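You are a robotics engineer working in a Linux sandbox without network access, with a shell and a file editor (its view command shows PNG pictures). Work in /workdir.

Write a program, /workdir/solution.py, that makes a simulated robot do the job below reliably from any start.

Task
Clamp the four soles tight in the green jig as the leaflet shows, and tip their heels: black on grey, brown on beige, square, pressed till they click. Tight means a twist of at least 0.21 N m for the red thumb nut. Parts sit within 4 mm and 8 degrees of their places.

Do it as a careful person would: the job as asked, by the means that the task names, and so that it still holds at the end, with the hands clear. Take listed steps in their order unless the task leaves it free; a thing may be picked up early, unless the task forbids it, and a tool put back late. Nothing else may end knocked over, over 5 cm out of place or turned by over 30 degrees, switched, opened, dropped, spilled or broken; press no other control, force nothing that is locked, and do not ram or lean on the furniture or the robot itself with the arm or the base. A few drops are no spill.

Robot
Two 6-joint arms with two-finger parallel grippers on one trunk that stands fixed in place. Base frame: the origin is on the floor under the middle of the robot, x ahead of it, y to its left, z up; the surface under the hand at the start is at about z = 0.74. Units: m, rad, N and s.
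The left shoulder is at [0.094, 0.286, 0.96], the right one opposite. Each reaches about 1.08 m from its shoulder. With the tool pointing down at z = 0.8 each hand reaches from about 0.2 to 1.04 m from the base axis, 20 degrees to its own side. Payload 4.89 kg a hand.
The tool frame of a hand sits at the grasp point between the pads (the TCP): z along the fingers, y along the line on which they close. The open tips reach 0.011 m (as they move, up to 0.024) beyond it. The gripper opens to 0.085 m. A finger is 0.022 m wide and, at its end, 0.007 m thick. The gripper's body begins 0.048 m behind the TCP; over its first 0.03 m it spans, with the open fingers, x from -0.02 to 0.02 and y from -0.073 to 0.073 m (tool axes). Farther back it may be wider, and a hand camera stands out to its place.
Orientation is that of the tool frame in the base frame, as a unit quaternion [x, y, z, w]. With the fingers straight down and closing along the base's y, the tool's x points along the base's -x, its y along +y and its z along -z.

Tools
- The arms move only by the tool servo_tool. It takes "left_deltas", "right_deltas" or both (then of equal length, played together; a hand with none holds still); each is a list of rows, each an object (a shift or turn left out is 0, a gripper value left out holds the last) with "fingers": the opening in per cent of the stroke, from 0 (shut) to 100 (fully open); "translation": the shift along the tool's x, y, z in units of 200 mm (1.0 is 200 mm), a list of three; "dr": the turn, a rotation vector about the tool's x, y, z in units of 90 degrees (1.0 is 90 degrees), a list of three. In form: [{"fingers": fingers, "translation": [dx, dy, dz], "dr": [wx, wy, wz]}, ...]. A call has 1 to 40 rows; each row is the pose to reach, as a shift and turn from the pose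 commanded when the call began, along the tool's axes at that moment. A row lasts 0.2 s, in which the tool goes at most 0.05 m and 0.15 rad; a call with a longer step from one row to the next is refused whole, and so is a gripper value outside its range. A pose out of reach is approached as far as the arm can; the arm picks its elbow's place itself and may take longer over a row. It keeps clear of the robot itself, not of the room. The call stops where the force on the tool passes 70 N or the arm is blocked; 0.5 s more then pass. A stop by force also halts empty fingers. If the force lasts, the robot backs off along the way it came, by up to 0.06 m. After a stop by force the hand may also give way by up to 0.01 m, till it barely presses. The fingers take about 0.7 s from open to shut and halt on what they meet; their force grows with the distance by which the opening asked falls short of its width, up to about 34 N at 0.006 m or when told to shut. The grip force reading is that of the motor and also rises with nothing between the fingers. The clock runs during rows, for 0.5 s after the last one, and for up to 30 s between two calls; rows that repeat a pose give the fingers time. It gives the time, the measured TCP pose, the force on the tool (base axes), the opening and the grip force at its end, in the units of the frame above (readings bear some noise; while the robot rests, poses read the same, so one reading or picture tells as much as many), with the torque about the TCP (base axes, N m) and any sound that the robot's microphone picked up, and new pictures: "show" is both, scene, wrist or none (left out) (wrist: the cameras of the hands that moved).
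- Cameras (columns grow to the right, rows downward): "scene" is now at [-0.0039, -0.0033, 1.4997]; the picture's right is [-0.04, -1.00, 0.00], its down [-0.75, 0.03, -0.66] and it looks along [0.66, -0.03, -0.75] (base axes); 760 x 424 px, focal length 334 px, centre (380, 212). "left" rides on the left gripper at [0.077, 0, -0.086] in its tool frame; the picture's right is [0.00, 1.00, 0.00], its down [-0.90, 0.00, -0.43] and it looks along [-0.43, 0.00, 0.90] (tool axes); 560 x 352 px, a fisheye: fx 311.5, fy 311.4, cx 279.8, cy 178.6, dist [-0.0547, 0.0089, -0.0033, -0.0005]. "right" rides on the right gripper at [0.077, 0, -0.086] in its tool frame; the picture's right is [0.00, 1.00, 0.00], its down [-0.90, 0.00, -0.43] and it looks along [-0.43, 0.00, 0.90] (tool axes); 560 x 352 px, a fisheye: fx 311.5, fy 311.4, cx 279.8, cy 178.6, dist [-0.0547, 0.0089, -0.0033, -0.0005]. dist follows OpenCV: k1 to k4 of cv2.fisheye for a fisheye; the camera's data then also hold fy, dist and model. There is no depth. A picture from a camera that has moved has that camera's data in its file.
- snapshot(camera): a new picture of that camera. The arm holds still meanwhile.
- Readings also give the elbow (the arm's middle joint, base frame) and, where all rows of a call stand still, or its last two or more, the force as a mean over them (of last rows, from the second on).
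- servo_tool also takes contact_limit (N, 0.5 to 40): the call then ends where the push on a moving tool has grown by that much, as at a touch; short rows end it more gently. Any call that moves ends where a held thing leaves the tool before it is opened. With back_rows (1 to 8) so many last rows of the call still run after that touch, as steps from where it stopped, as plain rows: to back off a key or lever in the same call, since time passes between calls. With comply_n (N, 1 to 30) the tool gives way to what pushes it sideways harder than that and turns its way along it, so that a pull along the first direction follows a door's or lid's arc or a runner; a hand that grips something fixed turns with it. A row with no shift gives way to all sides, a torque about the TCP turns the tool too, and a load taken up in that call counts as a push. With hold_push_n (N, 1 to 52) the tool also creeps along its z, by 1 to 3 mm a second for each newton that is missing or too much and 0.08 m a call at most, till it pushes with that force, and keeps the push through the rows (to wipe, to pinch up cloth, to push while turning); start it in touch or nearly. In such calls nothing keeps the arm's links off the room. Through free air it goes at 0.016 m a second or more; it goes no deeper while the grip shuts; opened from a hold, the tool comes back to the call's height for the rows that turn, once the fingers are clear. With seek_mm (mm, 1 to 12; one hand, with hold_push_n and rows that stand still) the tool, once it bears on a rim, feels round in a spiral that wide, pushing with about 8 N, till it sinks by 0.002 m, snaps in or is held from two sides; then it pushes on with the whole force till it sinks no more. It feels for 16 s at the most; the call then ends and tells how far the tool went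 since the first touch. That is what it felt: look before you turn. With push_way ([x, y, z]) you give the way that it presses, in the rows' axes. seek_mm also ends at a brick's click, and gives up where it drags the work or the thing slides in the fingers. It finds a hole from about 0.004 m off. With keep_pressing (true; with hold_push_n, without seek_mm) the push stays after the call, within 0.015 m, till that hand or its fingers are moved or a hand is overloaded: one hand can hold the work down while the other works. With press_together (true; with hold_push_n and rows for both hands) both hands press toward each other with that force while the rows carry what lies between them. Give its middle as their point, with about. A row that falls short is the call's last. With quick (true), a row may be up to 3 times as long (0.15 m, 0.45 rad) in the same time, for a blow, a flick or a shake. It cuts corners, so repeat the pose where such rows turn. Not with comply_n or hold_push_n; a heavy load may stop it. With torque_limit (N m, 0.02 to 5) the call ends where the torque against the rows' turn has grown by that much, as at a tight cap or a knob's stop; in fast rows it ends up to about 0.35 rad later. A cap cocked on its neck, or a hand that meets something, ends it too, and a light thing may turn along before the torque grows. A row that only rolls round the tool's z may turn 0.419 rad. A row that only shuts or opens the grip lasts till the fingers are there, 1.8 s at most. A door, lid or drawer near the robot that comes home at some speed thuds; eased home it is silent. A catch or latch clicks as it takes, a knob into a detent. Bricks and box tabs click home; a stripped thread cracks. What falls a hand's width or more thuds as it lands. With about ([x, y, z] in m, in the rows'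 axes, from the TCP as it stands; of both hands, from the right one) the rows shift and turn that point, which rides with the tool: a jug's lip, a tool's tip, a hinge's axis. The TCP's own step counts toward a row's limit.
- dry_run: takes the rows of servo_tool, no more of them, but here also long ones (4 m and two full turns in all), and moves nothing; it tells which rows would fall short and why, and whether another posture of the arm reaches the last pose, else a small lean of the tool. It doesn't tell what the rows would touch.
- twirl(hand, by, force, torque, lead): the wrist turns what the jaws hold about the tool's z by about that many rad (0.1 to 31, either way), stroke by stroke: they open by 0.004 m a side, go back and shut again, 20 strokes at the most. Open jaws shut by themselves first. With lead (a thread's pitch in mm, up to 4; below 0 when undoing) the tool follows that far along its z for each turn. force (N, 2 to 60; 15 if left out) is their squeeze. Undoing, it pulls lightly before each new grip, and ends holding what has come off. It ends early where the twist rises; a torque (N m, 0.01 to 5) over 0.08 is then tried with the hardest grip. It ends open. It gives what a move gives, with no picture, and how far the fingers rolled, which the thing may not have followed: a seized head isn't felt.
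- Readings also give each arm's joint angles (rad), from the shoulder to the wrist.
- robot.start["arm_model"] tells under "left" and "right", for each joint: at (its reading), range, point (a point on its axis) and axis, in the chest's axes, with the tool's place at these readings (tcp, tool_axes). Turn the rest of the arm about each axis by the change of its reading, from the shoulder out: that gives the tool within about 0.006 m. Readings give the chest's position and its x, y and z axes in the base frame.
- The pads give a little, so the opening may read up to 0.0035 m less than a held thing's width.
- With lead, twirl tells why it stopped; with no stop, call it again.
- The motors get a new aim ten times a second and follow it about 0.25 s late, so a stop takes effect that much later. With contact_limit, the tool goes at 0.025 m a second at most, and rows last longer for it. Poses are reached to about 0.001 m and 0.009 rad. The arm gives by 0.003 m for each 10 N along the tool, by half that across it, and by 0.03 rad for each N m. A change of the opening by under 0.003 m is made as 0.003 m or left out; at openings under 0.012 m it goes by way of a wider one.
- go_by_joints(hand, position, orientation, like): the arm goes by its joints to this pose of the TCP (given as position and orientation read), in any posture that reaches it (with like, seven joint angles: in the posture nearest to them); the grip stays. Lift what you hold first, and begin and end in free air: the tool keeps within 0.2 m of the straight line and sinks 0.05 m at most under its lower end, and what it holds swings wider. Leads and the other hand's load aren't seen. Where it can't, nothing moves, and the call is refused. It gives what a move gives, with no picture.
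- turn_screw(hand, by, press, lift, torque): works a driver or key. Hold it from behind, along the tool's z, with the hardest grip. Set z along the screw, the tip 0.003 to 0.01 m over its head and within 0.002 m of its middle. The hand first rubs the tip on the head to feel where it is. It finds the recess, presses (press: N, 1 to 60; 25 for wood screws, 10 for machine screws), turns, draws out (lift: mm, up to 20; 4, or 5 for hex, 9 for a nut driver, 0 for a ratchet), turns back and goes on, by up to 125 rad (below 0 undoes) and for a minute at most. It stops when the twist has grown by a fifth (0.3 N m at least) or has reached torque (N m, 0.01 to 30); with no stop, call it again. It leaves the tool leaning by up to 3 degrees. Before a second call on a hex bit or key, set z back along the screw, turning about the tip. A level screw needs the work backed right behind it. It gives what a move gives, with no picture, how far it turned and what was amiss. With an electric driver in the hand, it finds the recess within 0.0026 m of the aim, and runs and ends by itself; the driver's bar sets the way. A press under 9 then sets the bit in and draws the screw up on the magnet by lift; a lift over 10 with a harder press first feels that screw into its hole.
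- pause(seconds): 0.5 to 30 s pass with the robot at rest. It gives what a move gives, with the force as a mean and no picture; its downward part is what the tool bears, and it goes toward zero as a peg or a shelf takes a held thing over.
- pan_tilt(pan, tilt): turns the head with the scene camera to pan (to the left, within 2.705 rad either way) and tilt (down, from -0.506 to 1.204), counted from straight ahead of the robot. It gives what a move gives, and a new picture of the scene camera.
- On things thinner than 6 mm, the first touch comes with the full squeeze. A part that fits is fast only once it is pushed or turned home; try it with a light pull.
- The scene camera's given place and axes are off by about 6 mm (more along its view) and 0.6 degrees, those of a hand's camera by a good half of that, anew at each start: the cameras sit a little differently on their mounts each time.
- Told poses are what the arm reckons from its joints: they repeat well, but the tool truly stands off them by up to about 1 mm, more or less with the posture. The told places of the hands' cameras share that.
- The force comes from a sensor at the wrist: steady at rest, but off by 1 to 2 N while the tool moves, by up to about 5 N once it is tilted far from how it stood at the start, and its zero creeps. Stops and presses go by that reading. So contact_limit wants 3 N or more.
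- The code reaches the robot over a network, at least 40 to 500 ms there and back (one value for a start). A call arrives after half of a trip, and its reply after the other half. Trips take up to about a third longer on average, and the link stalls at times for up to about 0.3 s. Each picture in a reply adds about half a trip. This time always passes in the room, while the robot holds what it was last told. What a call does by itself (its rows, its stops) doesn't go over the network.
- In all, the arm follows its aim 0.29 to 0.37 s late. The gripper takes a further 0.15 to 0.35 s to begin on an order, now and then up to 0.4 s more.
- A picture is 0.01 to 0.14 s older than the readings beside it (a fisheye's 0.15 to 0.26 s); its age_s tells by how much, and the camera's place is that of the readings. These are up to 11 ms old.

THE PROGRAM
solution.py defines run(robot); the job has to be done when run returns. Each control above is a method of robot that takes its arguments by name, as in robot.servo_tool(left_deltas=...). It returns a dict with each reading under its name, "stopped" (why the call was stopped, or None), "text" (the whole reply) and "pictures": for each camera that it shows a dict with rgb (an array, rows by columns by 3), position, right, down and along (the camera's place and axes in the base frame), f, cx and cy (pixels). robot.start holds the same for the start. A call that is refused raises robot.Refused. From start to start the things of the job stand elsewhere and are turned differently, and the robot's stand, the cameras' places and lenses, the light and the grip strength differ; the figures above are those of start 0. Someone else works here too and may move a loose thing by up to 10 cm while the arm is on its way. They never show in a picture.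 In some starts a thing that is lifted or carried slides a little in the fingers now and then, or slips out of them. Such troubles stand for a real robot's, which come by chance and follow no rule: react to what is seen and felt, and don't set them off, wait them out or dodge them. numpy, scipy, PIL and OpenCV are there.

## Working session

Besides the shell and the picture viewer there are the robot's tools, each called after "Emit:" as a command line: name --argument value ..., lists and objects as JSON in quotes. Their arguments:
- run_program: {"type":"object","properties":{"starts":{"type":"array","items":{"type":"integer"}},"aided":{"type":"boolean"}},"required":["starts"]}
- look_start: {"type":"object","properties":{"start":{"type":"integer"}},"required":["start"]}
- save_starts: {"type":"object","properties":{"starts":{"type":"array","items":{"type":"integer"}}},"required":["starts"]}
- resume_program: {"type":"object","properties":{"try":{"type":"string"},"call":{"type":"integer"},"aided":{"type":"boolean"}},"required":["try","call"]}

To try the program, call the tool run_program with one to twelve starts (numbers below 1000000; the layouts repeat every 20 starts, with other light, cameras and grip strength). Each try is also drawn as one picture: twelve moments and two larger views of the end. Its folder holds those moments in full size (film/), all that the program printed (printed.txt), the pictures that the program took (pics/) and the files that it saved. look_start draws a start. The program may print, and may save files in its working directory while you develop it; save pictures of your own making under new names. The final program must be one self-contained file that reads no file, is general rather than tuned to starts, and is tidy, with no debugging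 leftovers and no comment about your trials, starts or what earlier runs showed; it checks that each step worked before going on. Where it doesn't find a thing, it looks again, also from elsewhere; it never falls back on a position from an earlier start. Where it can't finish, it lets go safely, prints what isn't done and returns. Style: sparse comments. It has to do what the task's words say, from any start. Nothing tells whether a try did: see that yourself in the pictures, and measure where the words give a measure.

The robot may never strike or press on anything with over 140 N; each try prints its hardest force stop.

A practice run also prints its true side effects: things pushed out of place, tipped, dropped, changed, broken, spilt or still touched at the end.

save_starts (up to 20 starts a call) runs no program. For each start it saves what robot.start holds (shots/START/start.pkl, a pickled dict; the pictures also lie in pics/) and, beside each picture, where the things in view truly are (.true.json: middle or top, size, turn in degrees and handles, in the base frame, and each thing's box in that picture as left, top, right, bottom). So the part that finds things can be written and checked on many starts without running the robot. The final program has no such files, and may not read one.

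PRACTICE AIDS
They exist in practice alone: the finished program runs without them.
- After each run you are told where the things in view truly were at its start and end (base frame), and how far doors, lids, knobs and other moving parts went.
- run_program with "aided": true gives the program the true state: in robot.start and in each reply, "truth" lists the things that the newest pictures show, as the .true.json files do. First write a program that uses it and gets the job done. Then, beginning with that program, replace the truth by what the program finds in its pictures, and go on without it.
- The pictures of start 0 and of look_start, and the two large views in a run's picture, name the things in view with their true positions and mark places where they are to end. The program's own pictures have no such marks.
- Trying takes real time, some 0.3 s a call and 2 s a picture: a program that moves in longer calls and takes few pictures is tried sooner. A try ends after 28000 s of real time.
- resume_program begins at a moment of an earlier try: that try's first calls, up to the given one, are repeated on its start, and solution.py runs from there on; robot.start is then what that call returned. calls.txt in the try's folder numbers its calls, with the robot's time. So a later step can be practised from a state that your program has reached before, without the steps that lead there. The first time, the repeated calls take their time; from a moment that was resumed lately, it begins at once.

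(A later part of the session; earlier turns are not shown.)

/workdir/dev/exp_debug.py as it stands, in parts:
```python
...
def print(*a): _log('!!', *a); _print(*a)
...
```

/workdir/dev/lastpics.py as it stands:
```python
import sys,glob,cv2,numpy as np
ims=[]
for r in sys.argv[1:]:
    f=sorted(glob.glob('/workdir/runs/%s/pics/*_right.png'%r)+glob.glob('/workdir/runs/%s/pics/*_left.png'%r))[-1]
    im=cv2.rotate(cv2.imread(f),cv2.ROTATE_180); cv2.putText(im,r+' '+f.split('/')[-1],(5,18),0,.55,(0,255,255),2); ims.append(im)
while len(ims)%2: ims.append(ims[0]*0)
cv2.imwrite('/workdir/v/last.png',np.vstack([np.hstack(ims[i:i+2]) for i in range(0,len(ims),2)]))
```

View /workdir/v/last.png

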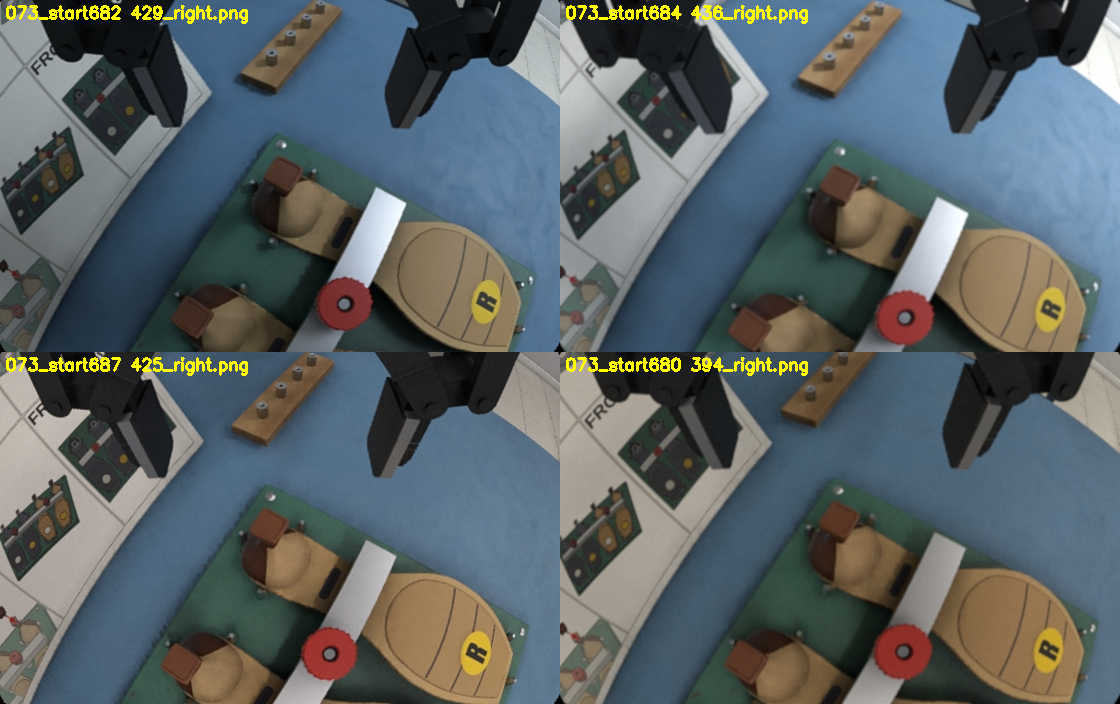

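Emit:
run_program --starts '[690,691,692,693,694,695,696,697,698,699]'

```text
start 690: the program ran to its end; ended at 1449 s after 363 calls; force stops 0; side effects: none; picture: runs/074_start690/film.png
truly, at the start (base frame, m): left grey sandal sole middle [0.618, 0.213, 0.763], turned -178.0 degrees; right grey sandal sole middle [0.636, -0.336, 0.763], turned 178.0 degrees; left beige sandal sole middle [0.618, 0.319, 0.763], turned 179.0 degrees; right beige sandal sole middle [0.556, -0.462, 0.763], turned 170.0 degrees; clamp bar middle [0.806, -0.046, 0.747], turned -89.0 degrees; red thumb nut middle [0.65, 0.41, 0.749], turned 24.0 degrees; red thumb nut middle [0.834, 0.276, 0.749], turned -54.0 degrees; black peg tip middle [0.772, -0.215, 0.748], turned 52.0 degrees; black peg tip middle [0.875, -0.389, 0.748], turned 127.0 degrees; brown peg tip middle [0.856, -0.461, 0.748], turned -115.0 degrees; brown peg tip middle [0.814, -0.183, 0.762], turned -178.0 degrees; guide pillar middle [0.765, 0.475, 0.792], turned -90.0 degrees; water coupling middle [0.645, 0.475, 0.772], turned 90.0 degrees; copper sprue bush middle [0.7, 0.475, 0.762], turned -90.0 degrees; drilled holder middle [0.705, 0.475, 0.753], turned -90.0 degrees; cavity block middle [0.65, 0.552, 0.766], turned 90.0 degrees
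truly, at the end (base frame, m): left grey sandal sole middle [0.619, 0.094, 0.775], turned 180.0 degrees; right grey sandal sole middle [0.618, -0.004, 0.775], turned 180.0 degrees; left beige sandal sole middle [0.619, -0.096, 0.775], turned -180.0 degrees; right beige sandal sole middle [0.619, -0.193, 0.775], turned -180.0 degrees; clamp bar middle [0.658, -0.051, 0.773], turned -90.0 degrees; red thumb nut middle [0.658, -0.145, 0.789], turned -53.0 degrees; red thumb nut middle [0.658, 0.045, 0.789], turned -60.0 degrees; black peg tip middle [0.723, -0.003, 0.794], turned 0.0 degrees; black peg tip middle [0.725, 0.093, 0.794], turned 90.0 degrees; brown peg tip middle [0.724, -0.097, 0.794], turned -90.0 degrees; brown peg tip middle [0.725, -0.192, 0.794], turned 180.0 degrees; cavity block middle [0.55, 0.552, 0.766], turned -90.0 degrees; brass thumb nut middle [0.53, 0.64, 0.749], turned 90.0 degrees; core pin middle [0.53, 0.715, 0.758], turned -90.0 degrees; seat core middle [0.55, 0.475, 0.748], turned -90.0 degrees; cavity block middle [0.65, 0.552, 0.766], turned 90.0 degrees
Trying to move the black tip aside: the black tip wasn't caught.
The soles are clamped and the heels are tipped.

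start 691: the program ran to its end; ended at 1575 s after 408 calls; force stops 0; side effects: none; picture: runs/074_start691/film.png
truly, at the start (base frame, m): left grey sandal sole middle [0.701, 0.365, 0.763], turned -179.0 degrees; right grey sandal sole middle [0.696, -0.164, 0.763], turned 179.0 degrees; left beige sandal sole middle [0.74, 0.508, 0.763], turned 1.0 degrees; right beige sandal sole middle [0.718, -0.268, 0.763], turned -179.0 degrees; clamp bar middle [0.902, 0.132, 0.747], turned -92.0 degrees; red thumb nut middle [0.902, 0.4, 0.749], turned 18.0 degrees; red thumb nut middle [0.899, 0.341, 0.749], turned 84.0 degrees; black peg tip middle [0.91, 0.098, 0.762], turned 8.0 degrees; black peg tip middle [0.987, -0.242, 0.748], turned -3.0 degrees; brown peg tip middle [0.846, 0.061, 0.76], turned -127.0 degrees; brown peg tip middle [0.749, -0.344, 0.748], turned -119.0 degrees; seat core middle [0.65, 0.625, 0.748], turned -90.0 degrees; water coupling middle [0.745, 0.625, 0.772], turned 90.0 degrees; copper sprue bush middle [0.8, 0.625, 0.762], turned -90.0 degrees; cavity block middle [0.65, 0.702, 0.766], turned -90.0 degrees; drilled holder middle [0.805, 0.625, 0.753], turned -90.0 degrees
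truly, at the end (base frame, m): left grey sandal sole middle [0.718, 0.243, 0.775], turned -180.0 degrees; right grey sandal sole middle [0.719, 0.146, 0.775], turned -179.0 degrees; left beige sandal sole middle [0.719, 0.054, 0.775], turned -180.0 degrees; right beige sandal sole middle [0.718, -0.043, 0.775], turned -180.0 degrees; clamp bar middle [0.758, 0.099, 0.773], turned -90.0 degrees; red thumb nut middle [0.758, 0.195, 0.789], turned 9.0 degrees; red thumb nut middle [0.758, 0.005, 0.789], turned 67.0 degrees; black peg tip middle [0.825, 0.148, 0.794], turned -1.0 degrees; black peg tip middle [0.824, 0.242, 0.794], turned 1.0 degrees; brown peg tip middle [0.825, 0.053, 0.794], turned -180.0 degrees; brown peg tip middle [0.824, -0.042, 0.794], turned -91.0 degrees; seat core middle [0.65, 0.625, 0.748], turned -90.0 degrees; cavity block middle [0.65, 0.702, 0.766], turned -90.0 degrees; brass thumb nut middle [0.63, 0.79, 0.749], turned 90.0 degrees; water coupling middle [0.745, 0.625, 0.772], turned 90.0 degrees; cavity block middle [0.75, 0.702, 0.766], turned 90.0 degrees
Trying to move the brown tip aside: the brown tip slipped out.
Trying to put the right grey sole in its place: the right grey sole slipped out.
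Trying to set a black tip on the right grey sole: the black tip slipped out.
The soles are clamped and the heels are tipped.

start 692: the program ran to its end; ended at 1534 s after 417 calls; force stops 0; side effects: none; picture: runs/074_start692/film.png
truly, at the start (base frame, m): left grey sandal sole middle [0.718, 0.413, 0.763], turned -178.0 degrees; right grey sandal sole middle [0.718, -0.113, 0.763], turned 179.0 degrees; left beige sandal sole middle [0.718, 0.519, 0.763], turned 179.0 degrees; right beige sandal sole middle [0.638, -0.249, 0.763], turned 177.0 degrees; clamp bar middle [0.9, 0.15, 0.747], turned -90.0 degrees; red thumb nut middle [0.964, 0.457, 0.749], turned -153.0 degrees; red thumb nut middle [0.726, 0.599, 0.749], turned 90.0 degrees; black peg tip middle [0.809, 0.071, 0.76], turned -97.0 degrees; black peg tip middle [0.739, 0.161, 0.76], turned -86.0 degrees; brown peg tip middle [0.954, -0.099, 0.748], turned -128.0 degrees; brown peg tip middle [0.669, -0.002, 0.76], turned 158.0 degrees; seat core middle [0.65, 0.675, 0.748], turned -90.0 degrees; water coupling middle [0.745, 0.675, 0.772], turned 90.0 degrees; cavity block middle [0.65, 0.752, 0.766], turned -90.0 degrees; copper sprue bush middle [0.8, 0.675, 0.762], turned -90.0 degrees; cavity block middle [0.75, 0.752, 0.766], turned 90.0 degrees
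truly, at the end (base frame, m): left grey sandal sole middle [0.718, 0.294, 0.775], turned 180.0 degrees; right grey sandal sole middle [0.718, 0.197, 0.775], turned -180.0 degrees; left beige sandal sole middle [0.718, 0.104, 0.775], turned 179.0 degrees; right beige sandal sole middle [0.718, 0.007, 0.775], turned -180.0 degrees; clamp bar middle [0.758, 0.15, 0.773], turned -90.0 degrees; red thumb nut middle [0.758, 0.245, 0.789], turned -168.0 degrees; red thumb nut middle [0.758, 0.055, 0.789], turned 38.0 degrees; black peg tip middle [0.823, 0.198, 0.794], turned -179.0 degrees; black peg tip middle [0.824, 0.293, 0.794], turned 0.0 degrees; brown peg tip middle [0.824, 0.008, 0.794], turned -180.0 degrees; brown peg tip middle [0.824, 0.102, 0.794], turned -180.0 degrees; seat core middle [0.65, 0.675, 0.748], turned -90.0 degrees; cavity block middle [0.65, 0.752, 0.766], turned -90.0 degrees; water coupling middle [0.745, 0.675, 0.772], turned 90.0 degrees; cavity block middle [0.75, 0.752, 0.766], turned 90.0 degrees
Trying to move the black tip aside: the black tip slipped out.
The soles are clamped and the heels are tipped.

start 693: the program ran to its end; ended at 1504 s after 378 calls; force stops 0; side effects: none; picture: runs/074_start693/film.png
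truly, at the start (base frame, m): left grey sandal sole middle [0.613, 0.339, 0.763], turned 178.0 degrees; right grey sandal sole middle [0.608, -0.207, 0.763], turned 177.0 degrees; left beige sandal sole middle [0.698, 0.463, 0.763], turned 5.0 degrees; right beige sandal sole middle [0.632, -0.351, 0.763], turned -5.0 degrees; clamp bar middle [0.851, 0.032, 0.747], turned -90.0 degrees; red thumb nut middle [0.888, 0.412, 0.749], turned 134.0 degrees; red thumb nut middle [0.884, 0.353, 0.749], turned 95.0 degrees; black peg tip middle [0.831, -0.37, 0.748], turned 59.0 degrees; black peg tip middle [0.84, -0.059, 0.762], turned 136.0 degrees; brown peg tip middle [0.931, -0.196, 0.76], turned -25.0 degrees; brown peg tip middle [0.881, -0.287, 0.748], turned -85.0 degrees; seat core middle [0.6, 0.575, 0.748], turned -90.0 degrees; water coupling middle [0.695, 0.575, 0.772], turned 90.0 degrees
truly, at the end (base frame, m): left grey sandal sole middle [0.668, 0.194, 0.775], turned 180.0 degrees; right grey sandal sole middle [0.668, 0.096, 0.775], turned 180.0 degrees; left beige sandal sole middle [0.669, 0.004, 0.775], turned 180.0 degrees; right beige sandal sole middle [0.668, -0.094, 0.775], turned 180.0 degrees; clamp bar middle [0.708, 0.049, 0.773], turned -90.0 degrees; red thumb nut middle [0.708, 0.145, 0.789], turned 138.0 degrees; red thumb nut middle [0.708, -0.045, 0.789], turned 64.0 degrees; black peg tip middle [0.773, 0.191, 0.794], turned 90.0 degrees; black peg tip middle [0.773, 0.096, 0.794], turned 92.0 degrees; brown peg tip middle [0.774, -0.093, 0.794], turned -90.0 degrees; brown peg tip middle [0.774, 0.003, 0.794], turned -90.0 degrees; cavity block middle [0.6, 0.652, 0.766], turned -90.0 degrees; seat core middle [0.6, 0.575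, 0.748], turned -90.0 degrees; brass thumb nut middle [0.58, 0.74, 0.749], turned 90.0 degrees; water coupling middle [0.695, 0.575, 0.772], turned 90.0 degrees; cavity block middle [0.7, 0.652, 0.766], turned 90.0 degrees
Trying to put the right grey sole in its place: the right grey sole slipped out.
Trying to set a black tip on the right grey sole: the black tip slipped out.
The soles are clamped and the heels are tipped.

start 694: the program ran to its end; ended at 1543 s after 362 calls; force stops 0; side effects: none; picture: runs/074_start694/film.png
truly, at the start (base frame, m): left grey sandal sole middle [0.618, 0.213, 0.763], turned -178.0 degrees; right grey sandal sole middle [0.609, -0.315, 0.763], turned 177.0 degrees; left beige sandal sole middle [0.604, 0.351, 0.763], turned -164.0 degrees; right beige sandal sole middle [0.624, -0.452, 0.763], turned 4.0 degrees; clamp bar middle [0.8, -0.05, 0.747], turned -90.0 degrees; red thumb nut middle [0.87, 0.397, 0.749], turned 43.0 degrees; red thumb nut middle [0.907, 0.225, 0.749], turned 144.0 degrees; black peg tip middle [0.714, -0.148, 0.76], turned -174.0 degrees; black peg tip middle [0.592, -0.199, 0.76], turned -58.0 degrees; brown peg tip middle [0.81, -0.069, 0.762], turned 79.0 degrees; brown peg tip middle [0.858, -0.42, 0.748], turned -126.0 degrees; water coupling middle [0.645, 0.475, 0.772], turned 90.0 degrees; copper sprue bush middle [0.7, 0.475, 0.762], turned -90.0 degrees; guide pillar middle [0.765, 0.475, 0.792], turned -90.0 degrees; seat core middle [0.55, 0.475, 0.748], turned -90.0 degrees; drilled holder middle [0.705, 0.475, 0.753], turned -90.0 degrees
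truly, at the end (base frame, m): left grey sandal sole middle [0.619, 0.094, 0.775], turned 180.0 degrees; right grey sandal sole middle [0.618, -0.004, 0.775], turned 180.0 degrees; left beige sandal sole middle [0.619, -0.096, 0.775], turned 180.0 degrees; right beige sandal sole middle [0.619, -0.193, 0.775], turned 180.0 degrees; clamp bar middle [0.657, -0.05, 0.773], turned -90.0 degrees; red thumb nut middle [0.658, 0.045, 0.789], turned 34.0 degrees; red thumb nut middle [0.658, -0.145, 0.789], turned 130.0 degrees; black peg tip middle [0.724, 0.092, 0.794], turned -90.0 degrees; black peg tip middle [0.724, -0.003, 0.794], turned -90.0 degrees; brown peg tip middle [0.725, -0.098, 0.794], turned -90.0 degrees; cavity block middle [0.55, 0.552, 0.766], turned -90.0 degrees; brass thumb nut middle [0.53, 0.64, 0.749], turned 90.0 degrees; core pin middle [0.53, 0.715, 0.758], turned -90.0 degrees; seat core middle [0.55, 0.475, 0.748], turned -90.0 degrees; cavity block middle [0.65, 0.552, 0.766], turned 90.0 degrees; water coupling middle [0.645, 0.475, 0.772], turned 90.0 degrees
The soles are clamped and the heels are tipped.

start 695: the program ran to its end; ended at 1417 s after 361 calls; force stops 0; side effects: none; picture: runs/074_start695/film.png
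truly, at the start (base frame, m): left grey sandal sole middle [0.591, 0.128, 0.763], turned 173.0 degrees; right grey sandal sole middle [0.609, -0.406, 0.763], turned 178.0 degrees; left beige sandal sole middle [0.566, 0.265, 0.763], turned 1.0 degrees; right beige sandal sole middle [0.553, -0.524, 0.763], turned 177.0 degrees; clamp bar middle [0.797, -0.082, 0.747], turned 95.0 degrees; red thumb nut middle [0.897, 0.16, 0.749], turned 134.0 degrees; red thumb nut middle [0.805, 0.279, 0.749], turned 90.0 degrees; black peg tip middle [0.671, -0.197, 0.76], turned 153.0 degrees; black peg tip middle [0.727, -0.224, 0.76], turned 96.0 degrees; brown peg tip middle [0.901, -0.534, 0.748], turned -34.0 degrees; brown peg tip middle [0.777, -0.283, 0.748], turned 178.0 degrees; guide pillar middle [0.765, 0.375, 0.792], turned -90.0 degrees; water coupling middle [0.645, 0.375, 0.772], turned 90.0 degrees; copper sprue bush middle [0.7, 0.375, 0.762], turned -90.0 degrees; drilled holder middle [0.705, 0.375, 0.753], turned -90.0 degrees; cavity block middle [0.65, 0.452, 0.766], turned 90.0 degrees
truly, at the end (base frame, m): left grey sandal sole middle [0.618, -0.007, 0.775], turned 180.0 degrees; right grey sandal sole middle [0.619, -0.104, 0.775], turned -180.0 degrees; left beige sandal sole middle [0.619, -0.196, 0.775], turned -180.0 degrees; right beige sandal sole middle [0.619, -0.294, 0.775], turned 180.0 degrees; clamp bar middle [0.658, -0.149, 0.773], turned 90.0 degrees; red thumb nut middle [0.658, -0.245, 0.789], turned 112.0 degrees; red thumb nut middle [0.658, -0.055, 0.789], turned 69.0 degrees; black peg tip middle [0.725, -0.103, 0.794], turned 180.0 degrees; black peg tip middle [0.724, -0.008, 0.794], turned 90.0 degrees; core pin middle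 [0.53, 0.615, 0.758], turned -90.0 degrees; brass thumb nut middle [0.53, 0.54, 0.749], turned 90.0 degrees; cavity block middle [0.55, 0.452, 0.766], turned -90.0 degrees; cavity block middle [0.65, 0.452, 0.766], turned 90.0 degrees; seat core middle [0.55, 0.375, 0.748], turned -90.0 degrees; cavity block middle [0.55, 0.858, 0.766], turned 90.0 degrees; water coupling middle [0.645, 0.375, 0.772], turned 90.0 degrees
The soles are clamped and the heels are tipped.

start 696: the program ran to its end; ended at 1479 s after 351 calls; force stops 0; side effects: none; picture: runs/074_start696/film.png
truly, at the start (base frame, m): left grey sandal sole middle [0.709, 0.218, 0.763], turned 180.0 degrees; right grey sandal sole middle [0.722, -0.305, 0.763], turned 179.0 degrees; left beige sandal sole middle [0.725, 0.349, 0.763], turned 6.0 degrees; right beige sandal sole middle [0.722, -0.423, 0.763], turned -174.0 degrees; clamp bar middle [0.9, -0.032, 0.747], turned -89.0 degrees; red thumb nut middle [1.004, 0.27, 0.749], turned -75.0 degrees; red thumb nut middle [0.967, 0.209, 0.749], turned 154.0 degrees; black peg tip middle [0.959, -0.476, 0.748], turned 153.0 degrees; black peg tip middle [0.914, -0.41, 0.76], turned -147.0 degrees; brown peg tip middle [0.893, -0.507, 0.748], turned 64.0 degrees; brown peg tip middle [0.853, -0.107, 0.76], turned 130.0 degrees; seat core middle [0.65, 0.475, 0.748], turned -90.0 degrees; water coupling middle [0.745, 0.475, 0.772], turned 90.0 degrees; cavity block middle [0.65, 0.552, 0.766], turned -90.0 degrees; copper sprue bush middle [0.8, 0.475, 0.762], turned -90.0 degrees; drilled holder middle [0.805, 0.475, 0.753], turned -90.0 degrees
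truly, at the end (base frame, m): left grey sandal sole middle [0.719, 0.094, 0.775], turned 180.0 degrees; right grey sandal sole middle [0.719, -0.003, 0.775], turned -180.0 degrees; left beige sandal sole middle [0.718, -0.096, 0.775], turned -180.0 degrees; right beige sandal sole middle [0.719, -0.193, 0.775], turned -180.0 degrees; clamp bar middle [0.757, -0.051, 0.773], turned -90.0 degrees; red thumb nut middle [0.758, 0.045, 0.789], turned -86.0 degrees; red thumb nut middle [0.758, -0.145, 0.789], turned 162.0 degrees; black peg tip middle [0.824, -0.002, 0.794], turned -179.0 degrees; black peg tip middle [0.824, 0.092, 0.794], turned -180.0 degrees; brown peg tip middle [0.823, -0.097, 0.794], turned -180.0 degrees; brass thumb nut middle [0.63, 0.64, 0.749], turned 90.0 degrees; cavity block middle [0.65, 0.552, 0.766], turned -90.0 degrees; core pin middle [0.63, 0.715, 0.758], turned -90.0 degrees; seat core middle [0.65, 0.475, 0.748], turned -90.0 degrees; cavity block middle [0.75, 0.552, 0.766], turned 90.0 degrees; water coupling middle [0.745, 0.475, 0.772], turned 90.0 degrees
Trying to put the left grey sole in its place: the left grey sole wasn't caught.
The soles are clamped and the heels are tipped.

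start 697: the program ran to its end; ended at 1531 s after 384 calls; force stops 0; side effects: none; picture: runs/074_start697/film.png
truly, at the start (base frame, m): left grey sandal sole middle [0.62, 0.319, 0.763], turned 179.0 degrees; right grey sandal sole middle [0.606, -0.212, 0.763], turned 179.0 degrees; left beige sandal sole middle [0.575, 0.447, 0.763], turned 176.0 degrees; right beige sandal sole middle [0.557, -0.347, 0.763], turned 179.0 degrees; clamp bar middle [0.801, 0.074, 0.747], turned -87.0 degrees; red thumb nut middle [0.782, 0.396, 0.749], turned 11.0 degrees; red thumb nut middle [0.893, 0.466, 0.749], turned -102.0 degrees; black peg tip middle [0.861, -0.394, 0.748], turned -47.0 degrees; black peg tip middle [0.854, -0.289, 0.748], turned 4.0 degrees; brown peg tip middle [0.81, -0.037, 0.762], turned -19.0 degrees; brown peg tip middle [0.599, 0.015, 0.76], turned 132.0 degrees; water coupling middle [0.645, 0.575, 0.772], turned 90.0 degrees; seat core middle [0.55, 0.575, 0.748], turned -90.0 degrees; copper sprue bush middle [0.7, 0.575, 0.762], turned -90.0 degrees; drilled holder middle [0.705, 0.575, 0.753], turned -90.0 degrees; guide pillar middle [0.765, 0.575, 0.792], turned -90.0 degrees
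truly, at the end (base frame, m): left grey sandal sole middle [0.618, 0.193, 0.775], turned 180.0 degrees; right grey sandal sole middle [0.618, 0.096, 0.775], turned 180.0 degrees; left beige sandal sole middle [0.619, 0.003, 0.775], turned -180.0 degrees; right beige sandal sole middle [0.618, -0.094, 0.775], turned -180.0 degrees; clamp bar middle [0.657, 0.05, 0.773], turned -90.0 degrees; red thumb nut middle [0.658, 0.145, 0.789], turned -18.0 degrees; red thumb nut middle [0.658, -0.045, 0.789], turned -124.0 degrees; black peg tip middle [0.724, 0.096, 0.794], turned -89.0 degrees; black peg tip middle [0.724, 0.192, 0.794], turned 88.0 degrees; brown peg tip middle [0.725, 0.003, 0.794], turned 0.0 degrees; brown peg tip middle [0.724, -0.092, 0.794], turned 90.0 degrees; cavity block middle [0.55, 0.652, 0.766], turned -90.0 degrees; seat core middle [0.55, 0.575, 0.748], turned -90.0 degrees; brass thumb nut middle [0.53, 0.74, 0.749], turned 90.0 degrees; water coupling middle [0.645, 0.575, 0.772], turned 90.0 degrees; cavity block middle [0.65, 0.652, 0.766], turned 90.0 degrees
Trying to set a black tip on the left grey sole: the black tip wasn't caught.
The soles are clamped and the heels are tipped.

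start 698: the program ran to its end; ended at 1554 s after 356 calls; force stops 0; side effects: none; picture: runs/074_start698/film.png
truly, at the start (base frame, m): left grey sandal sole middle [0.594, 0.214, 0.763], turned -178.0 degrees; right grey sandal sole middle [0.618, -0.313, 0.763], turned 179.0 degrees; left beige sandal sole middle [0.514, 0.369, 0.763], turned -3.0 degrees; right beige sandal sole middle [0.507, -0.442, 0.763], turned 3.0 degrees; clamp bar middle [0.801, -0.037, 0.747], turned -91.0 degrees; red thumb nut middle [0.911, 0.211, 0.749], turned -138.0 degrees; red thumb nut middle [0.766, 0.28, 0.749], turned 25.0 degrees; black peg tip middle [0.717, -0.137, 0.76], turned 93.0 degrees; black peg tip middle [0.665, -0.121, 0.76], turned -12.0 degrees; brown peg tip middle [0.869, -0.403, 0.748], turned -34.0 degrees; brown peg tip middle [0.815, -0.244, 0.748], turned -46.0 degrees; water coupling middle [0.645, 0.475, 0.772], turned 90.0 degrees; copper sprue bush middle [0.7, 0.475, 0.762], turned -90.0 degrees; seat core middle [0.55, 0.475, 0.748], turned -90.0 degrees; guide pillar middle [0.765, 0.475, 0.792], turned -90.0 degrees; drilled holder middle [0.705, 0.475, 0.753], turned -90.0 degrees
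truly, at the end (base frame, m): left grey sandal sole middle [0.618, 0.094, 0.775], turned -180.0 degrees; right grey sandal sole middle [0.618, -0.004, 0.775], turned 180.0 degrees; left beige sandal sole middle [0.618, -0.096, 0.775], turned -180.0 degrees; right beige sandal sole middle [0.618, -0.194, 0.775], turned 180.0 degrees; clamp bar middle [0.657, -0.05, 0.773], turned -90.0 degrees; red thumb nut middle [0.658, -0.145, 0.789], turned -129.0 degrees; red thumb nut middle [0.658, 0.045, 0.789], turned 4.0 degrees; black peg tip middle [0.723, 0.093, 0.794], turned -180.0 degrees; black peg tip middle [0.724, -0.003, 0.794], turned -90.0 degrees; brown peg tip middle [0.723, -0.097, 0.794], turned -1.0 degrees; cavity block middle [0.55, 0.552, 0.766], turned -90.0 degrees; brass thumb nut middle [0.53, 0.64, 0.749], turned 90.0 degrees; core pin middle [0.53, 0.715, 0.758], turned -90.0 degrees; seat core middle [0.55, 0.475, 0.748], turned -90.0 degrees; cavity block middle [0.65, 0.552, 0.766], turned 90.0 degrees; water coupling middle [0.645, 0.475, 0.772], turned 90.0 degrees
The soles are clamped and the heels are tipped.

start 699: the program ran to its end; ended at 1421 s after 362 calls; force stops 0; side effects: none; picture: runs/074_start699/film.png
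truly, at the start (base frame, m): left grey sandal sole middle [0.668, 0.213, 0.763], turned -178.0 degrees; right grey sandal sole middle [0.633, -0.314, 0.763], turned 179.0 degrees; left beige sandal sole middle [0.578, 0.355, 0.763], turned -178.0 degrees; right beige sandal sole middle [0.583, -0.442, 0.763], turned -172.0 degrees; clamp bar middle [0.845, -0.008, 0.747], turned -92.0 degrees; red thumb nut middle [0.76, 0.353, 0.749], turned 29.0 degrees; red thumb nut middle [0.898, 0.248, 0.749], turned 128.0 degrees; black peg tip middle [0.732, -0.046, 0.76], turned -151.0 degrees; black peg tip middle [0.811, -0.496, 0.76], turned -62.0 degrees; brown peg tip middle [0.807, -0.341, 0.748], turned -147.0 degrees; brown peg tip middle [0.78, -0.147, 0.76], turned 60.0 degrees; seat core middle [0.6, 0.475, 0.748], turned -90.0 degrees; water coupling middle [0.695, 0.475, 0.772], turned 90.0 degrees; tip holder middle [0.808, -0.426, 0.753], turned -97.0 degrees; cavity block middle [0.6, 0.552, 0.766], turned -90.0 degrees; copper sprue bush middle [0.75, 0.475, 0.762], turned -90.0 degrees
truly, at the end (base frame, m): left grey sandal sole middle [0.669, 0.094, 0.775], turned 180.0 degrees; right grey sandal sole middle [0.669, -0.003, 0.775], turned -180.0 degrees; left beige sandal sole middle [0.668, -0.097, 0.775], turned 180.0 degrees; right beige sandal sole middle [0.668, -0.194, 0.775], turned 180.0 degrees; clamp bar middle [0.707, -0.051, 0.773], turned -90.0 degrees; red thumb nut middle [0.708, -0.145, 0.789], turned 21.0 degrees; red thumb nut middle [0.708, 0.045, 0.789], turned 122.0 degrees; black peg tip middle [0.775, 0.092, 0.794], turned 180.0 degrees; black peg tip middle [0.775, -0.002, 0.794], turned 0.0 degrees; brown peg tip middle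 [0.774, -0.193, 0.794], turned -90.0 degrees; brown peg tip middle [0.774, -0.098, 0.794], turned 0.0 degrees; brass thumb nut middle [0.58, 0.64, 0.749], turned 90.0 degrees; cavity block middle [0.6, 0.552, 0.766], turned -90.0 degrees; core pin middle [0.58, 0.715, 0.758], turned -90.0 degrees; seat core middle [0.6, 0.475, 0.748], turned -90.0 degrees; cavity block middle [0.7, 0.552, 0.766], turned 90.0 degrees
Trying to move the brown tip aside: the brown tip wasn't caught.
The soles are clamped and the heels are tipped.
```

```bash
cd /workdir && cmp solution.py bak/solution_073.py && echo "solution.py == tested build"; python3 dev/lastpics.py 074_start694 074_start695 074_start696 074_start698; ls runs/074_start695; head -c 600 runs/074_start695/calls.txt; echo; tail -5 runs/074_start695/calls.txt | cut -c1-250; echo; for d in runs/07[34]_start*; do echo "$(basename $d) slips $(grep -c 'slipped out' $d/printed.txt) missed $(grep -c "wasn't caught" $d/printed.txt) other $(grep -v "slipped out\|wasn't caught\|are clamped" $d/printed.txt | grep -c .)"; done
```

```text
solution.py == tested build
calls.txt
film
film.png
pics
printed.txt
solution.py
1 4.0 s servo_tool
2 7.8 s servo_tool
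3 9.2 s pan_tilt
4 16.5 s servo_tool
5 21.4 s servo_tool
6 28.2 s servo_tool
7 33.1 s servo_tool
8 37.9 s servo_tool
9 41.4 s servo_tool
10 44.4 s servo_tool
11 47.5 s servo_tool
12 52.1 s servo_tool
13 57.5 s servo_tool
14 62.1 s servo_tool
15 67.0 s servo_tool
16 73.8 s servo_tool
17 78.6 s servo_tool
18 83.1 s servo_tool
19 86.6 s servo_tool
20 89.7 s servo_tool
21 92.8 s servo_tool
22 97.4 s servo_tool
23 132.9 s servo_tool
24 136.8 s servo_tool
25 139.7 s servo_tool
26 142.8 s servo_tool
27 144.4 s servo_tool
28 145.9 s servo_tool
29 154.9 s servo_too
357 1403.7 s servo_tool
358 1405.5 s servo_tool
359 1407.9 s servo_tool
360 1411.8 s servo_tool
361 1416.7 s servo_tool

073_start680 slips 0 missed 0 other 0
073_start681 slips 0 missed 0 other 0
073_start682 slips 0 missed 0 other 0
073_start683 slips 1 missed 1 other 0
073_start684 slips 0 missed 1 other 0
073_start685 slips 0 missed 0 other 0
073_start686 slips 1 missed 0 other 0
073_start687 slips 1 missed 0 other 0
073_start688 slips 0 missed 0 other 0
073_start689 slips 0 missed 1 other 0
074_start690 slips 0 missed 1 other 0
074_start691 slips 3 missed 0 other 0
074_start692 slips 1 missed 0 other 0
074_start693 slips 2 missed 0 other 0
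074_start694 slips 0 missed 0 other 0
074_start695 slips 0 missed 0 other 0
074_start696 slips 0 missed 1 other 0
074_start697 slips 0 missed 1 other 0
074_start698 slips 0 missed 0 other 0
074_start699 slips 0 missed 1 other 0
```

View /workdir/v/last.png

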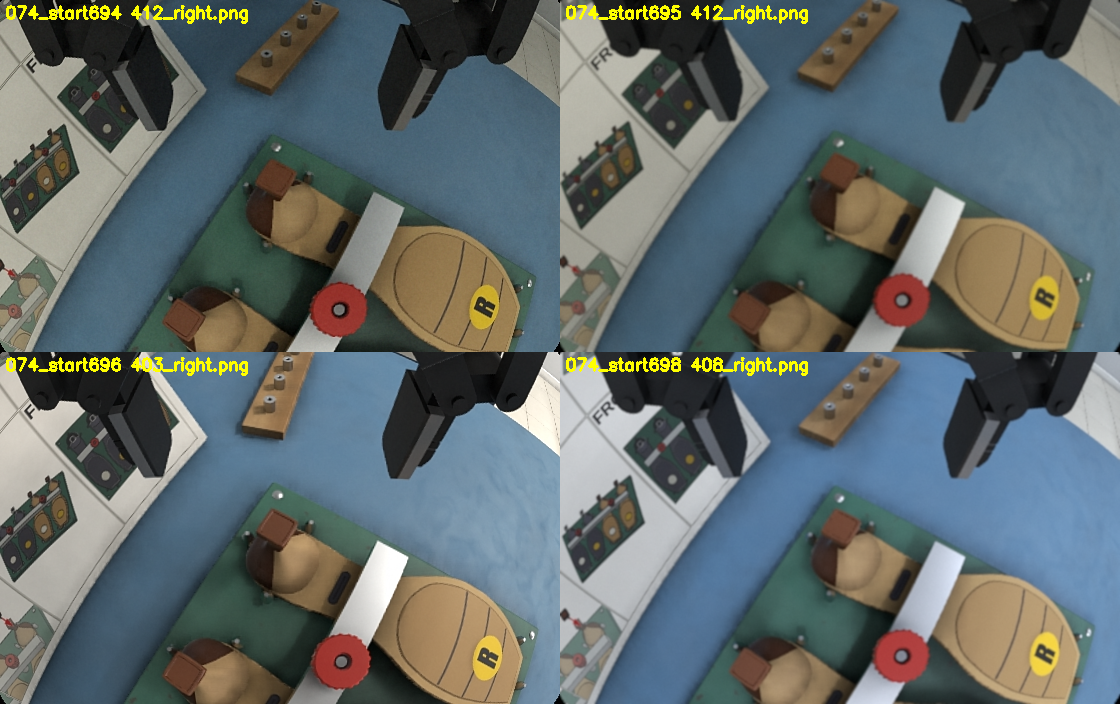

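```bash
cd /workdir && grep -n "^import\|^from\|#" solution.py | cut -c1-150; grep -n -i "truth\|pickle\|open(\|debug\|trial\|earlier run\|imwrite\|np.load\|np.save" solution.py; python3 -c "import ast;ast.parse(open('solution.py').read());print('parses')"; wc -l solution.py
```

```text
2:import collections
3:import contextlib
4:import functools
5:import itertools
6:import math
8:import cv2
9:import numpy as np
10:from scipy.spatial.transform import Rotation
21:# ---------------------------------------------------------------- geometry
136:# ---------------------------------------------------------------- the kit
137:# The jig's frame lies on its plate between the studs, x toward the heels.
429:# ---------------------------------------------------------------- cameras
431:# Mean and spread of log(red / green), log(blue / green) and log brightness, the last against the table's.
535:# ---------------------------------------------------------------- fitting shapes to pictures
672:# ---------------------------------------------------------------- searching
774:# ---------------------------------------------------------------- arms
943:# ---------------------------------------------------------------- room to move
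1035:# ---------------------------------------------------------------- looking
1037:# Where an arm looks from: ahead of and outward from the jig, height over the table, outward yaw, pitch.
1300:# ---------------------------------------------------------------- choosing a grasp
1476:# ---------------------------------------------------------------- the job
parses
1772 solution.py
```

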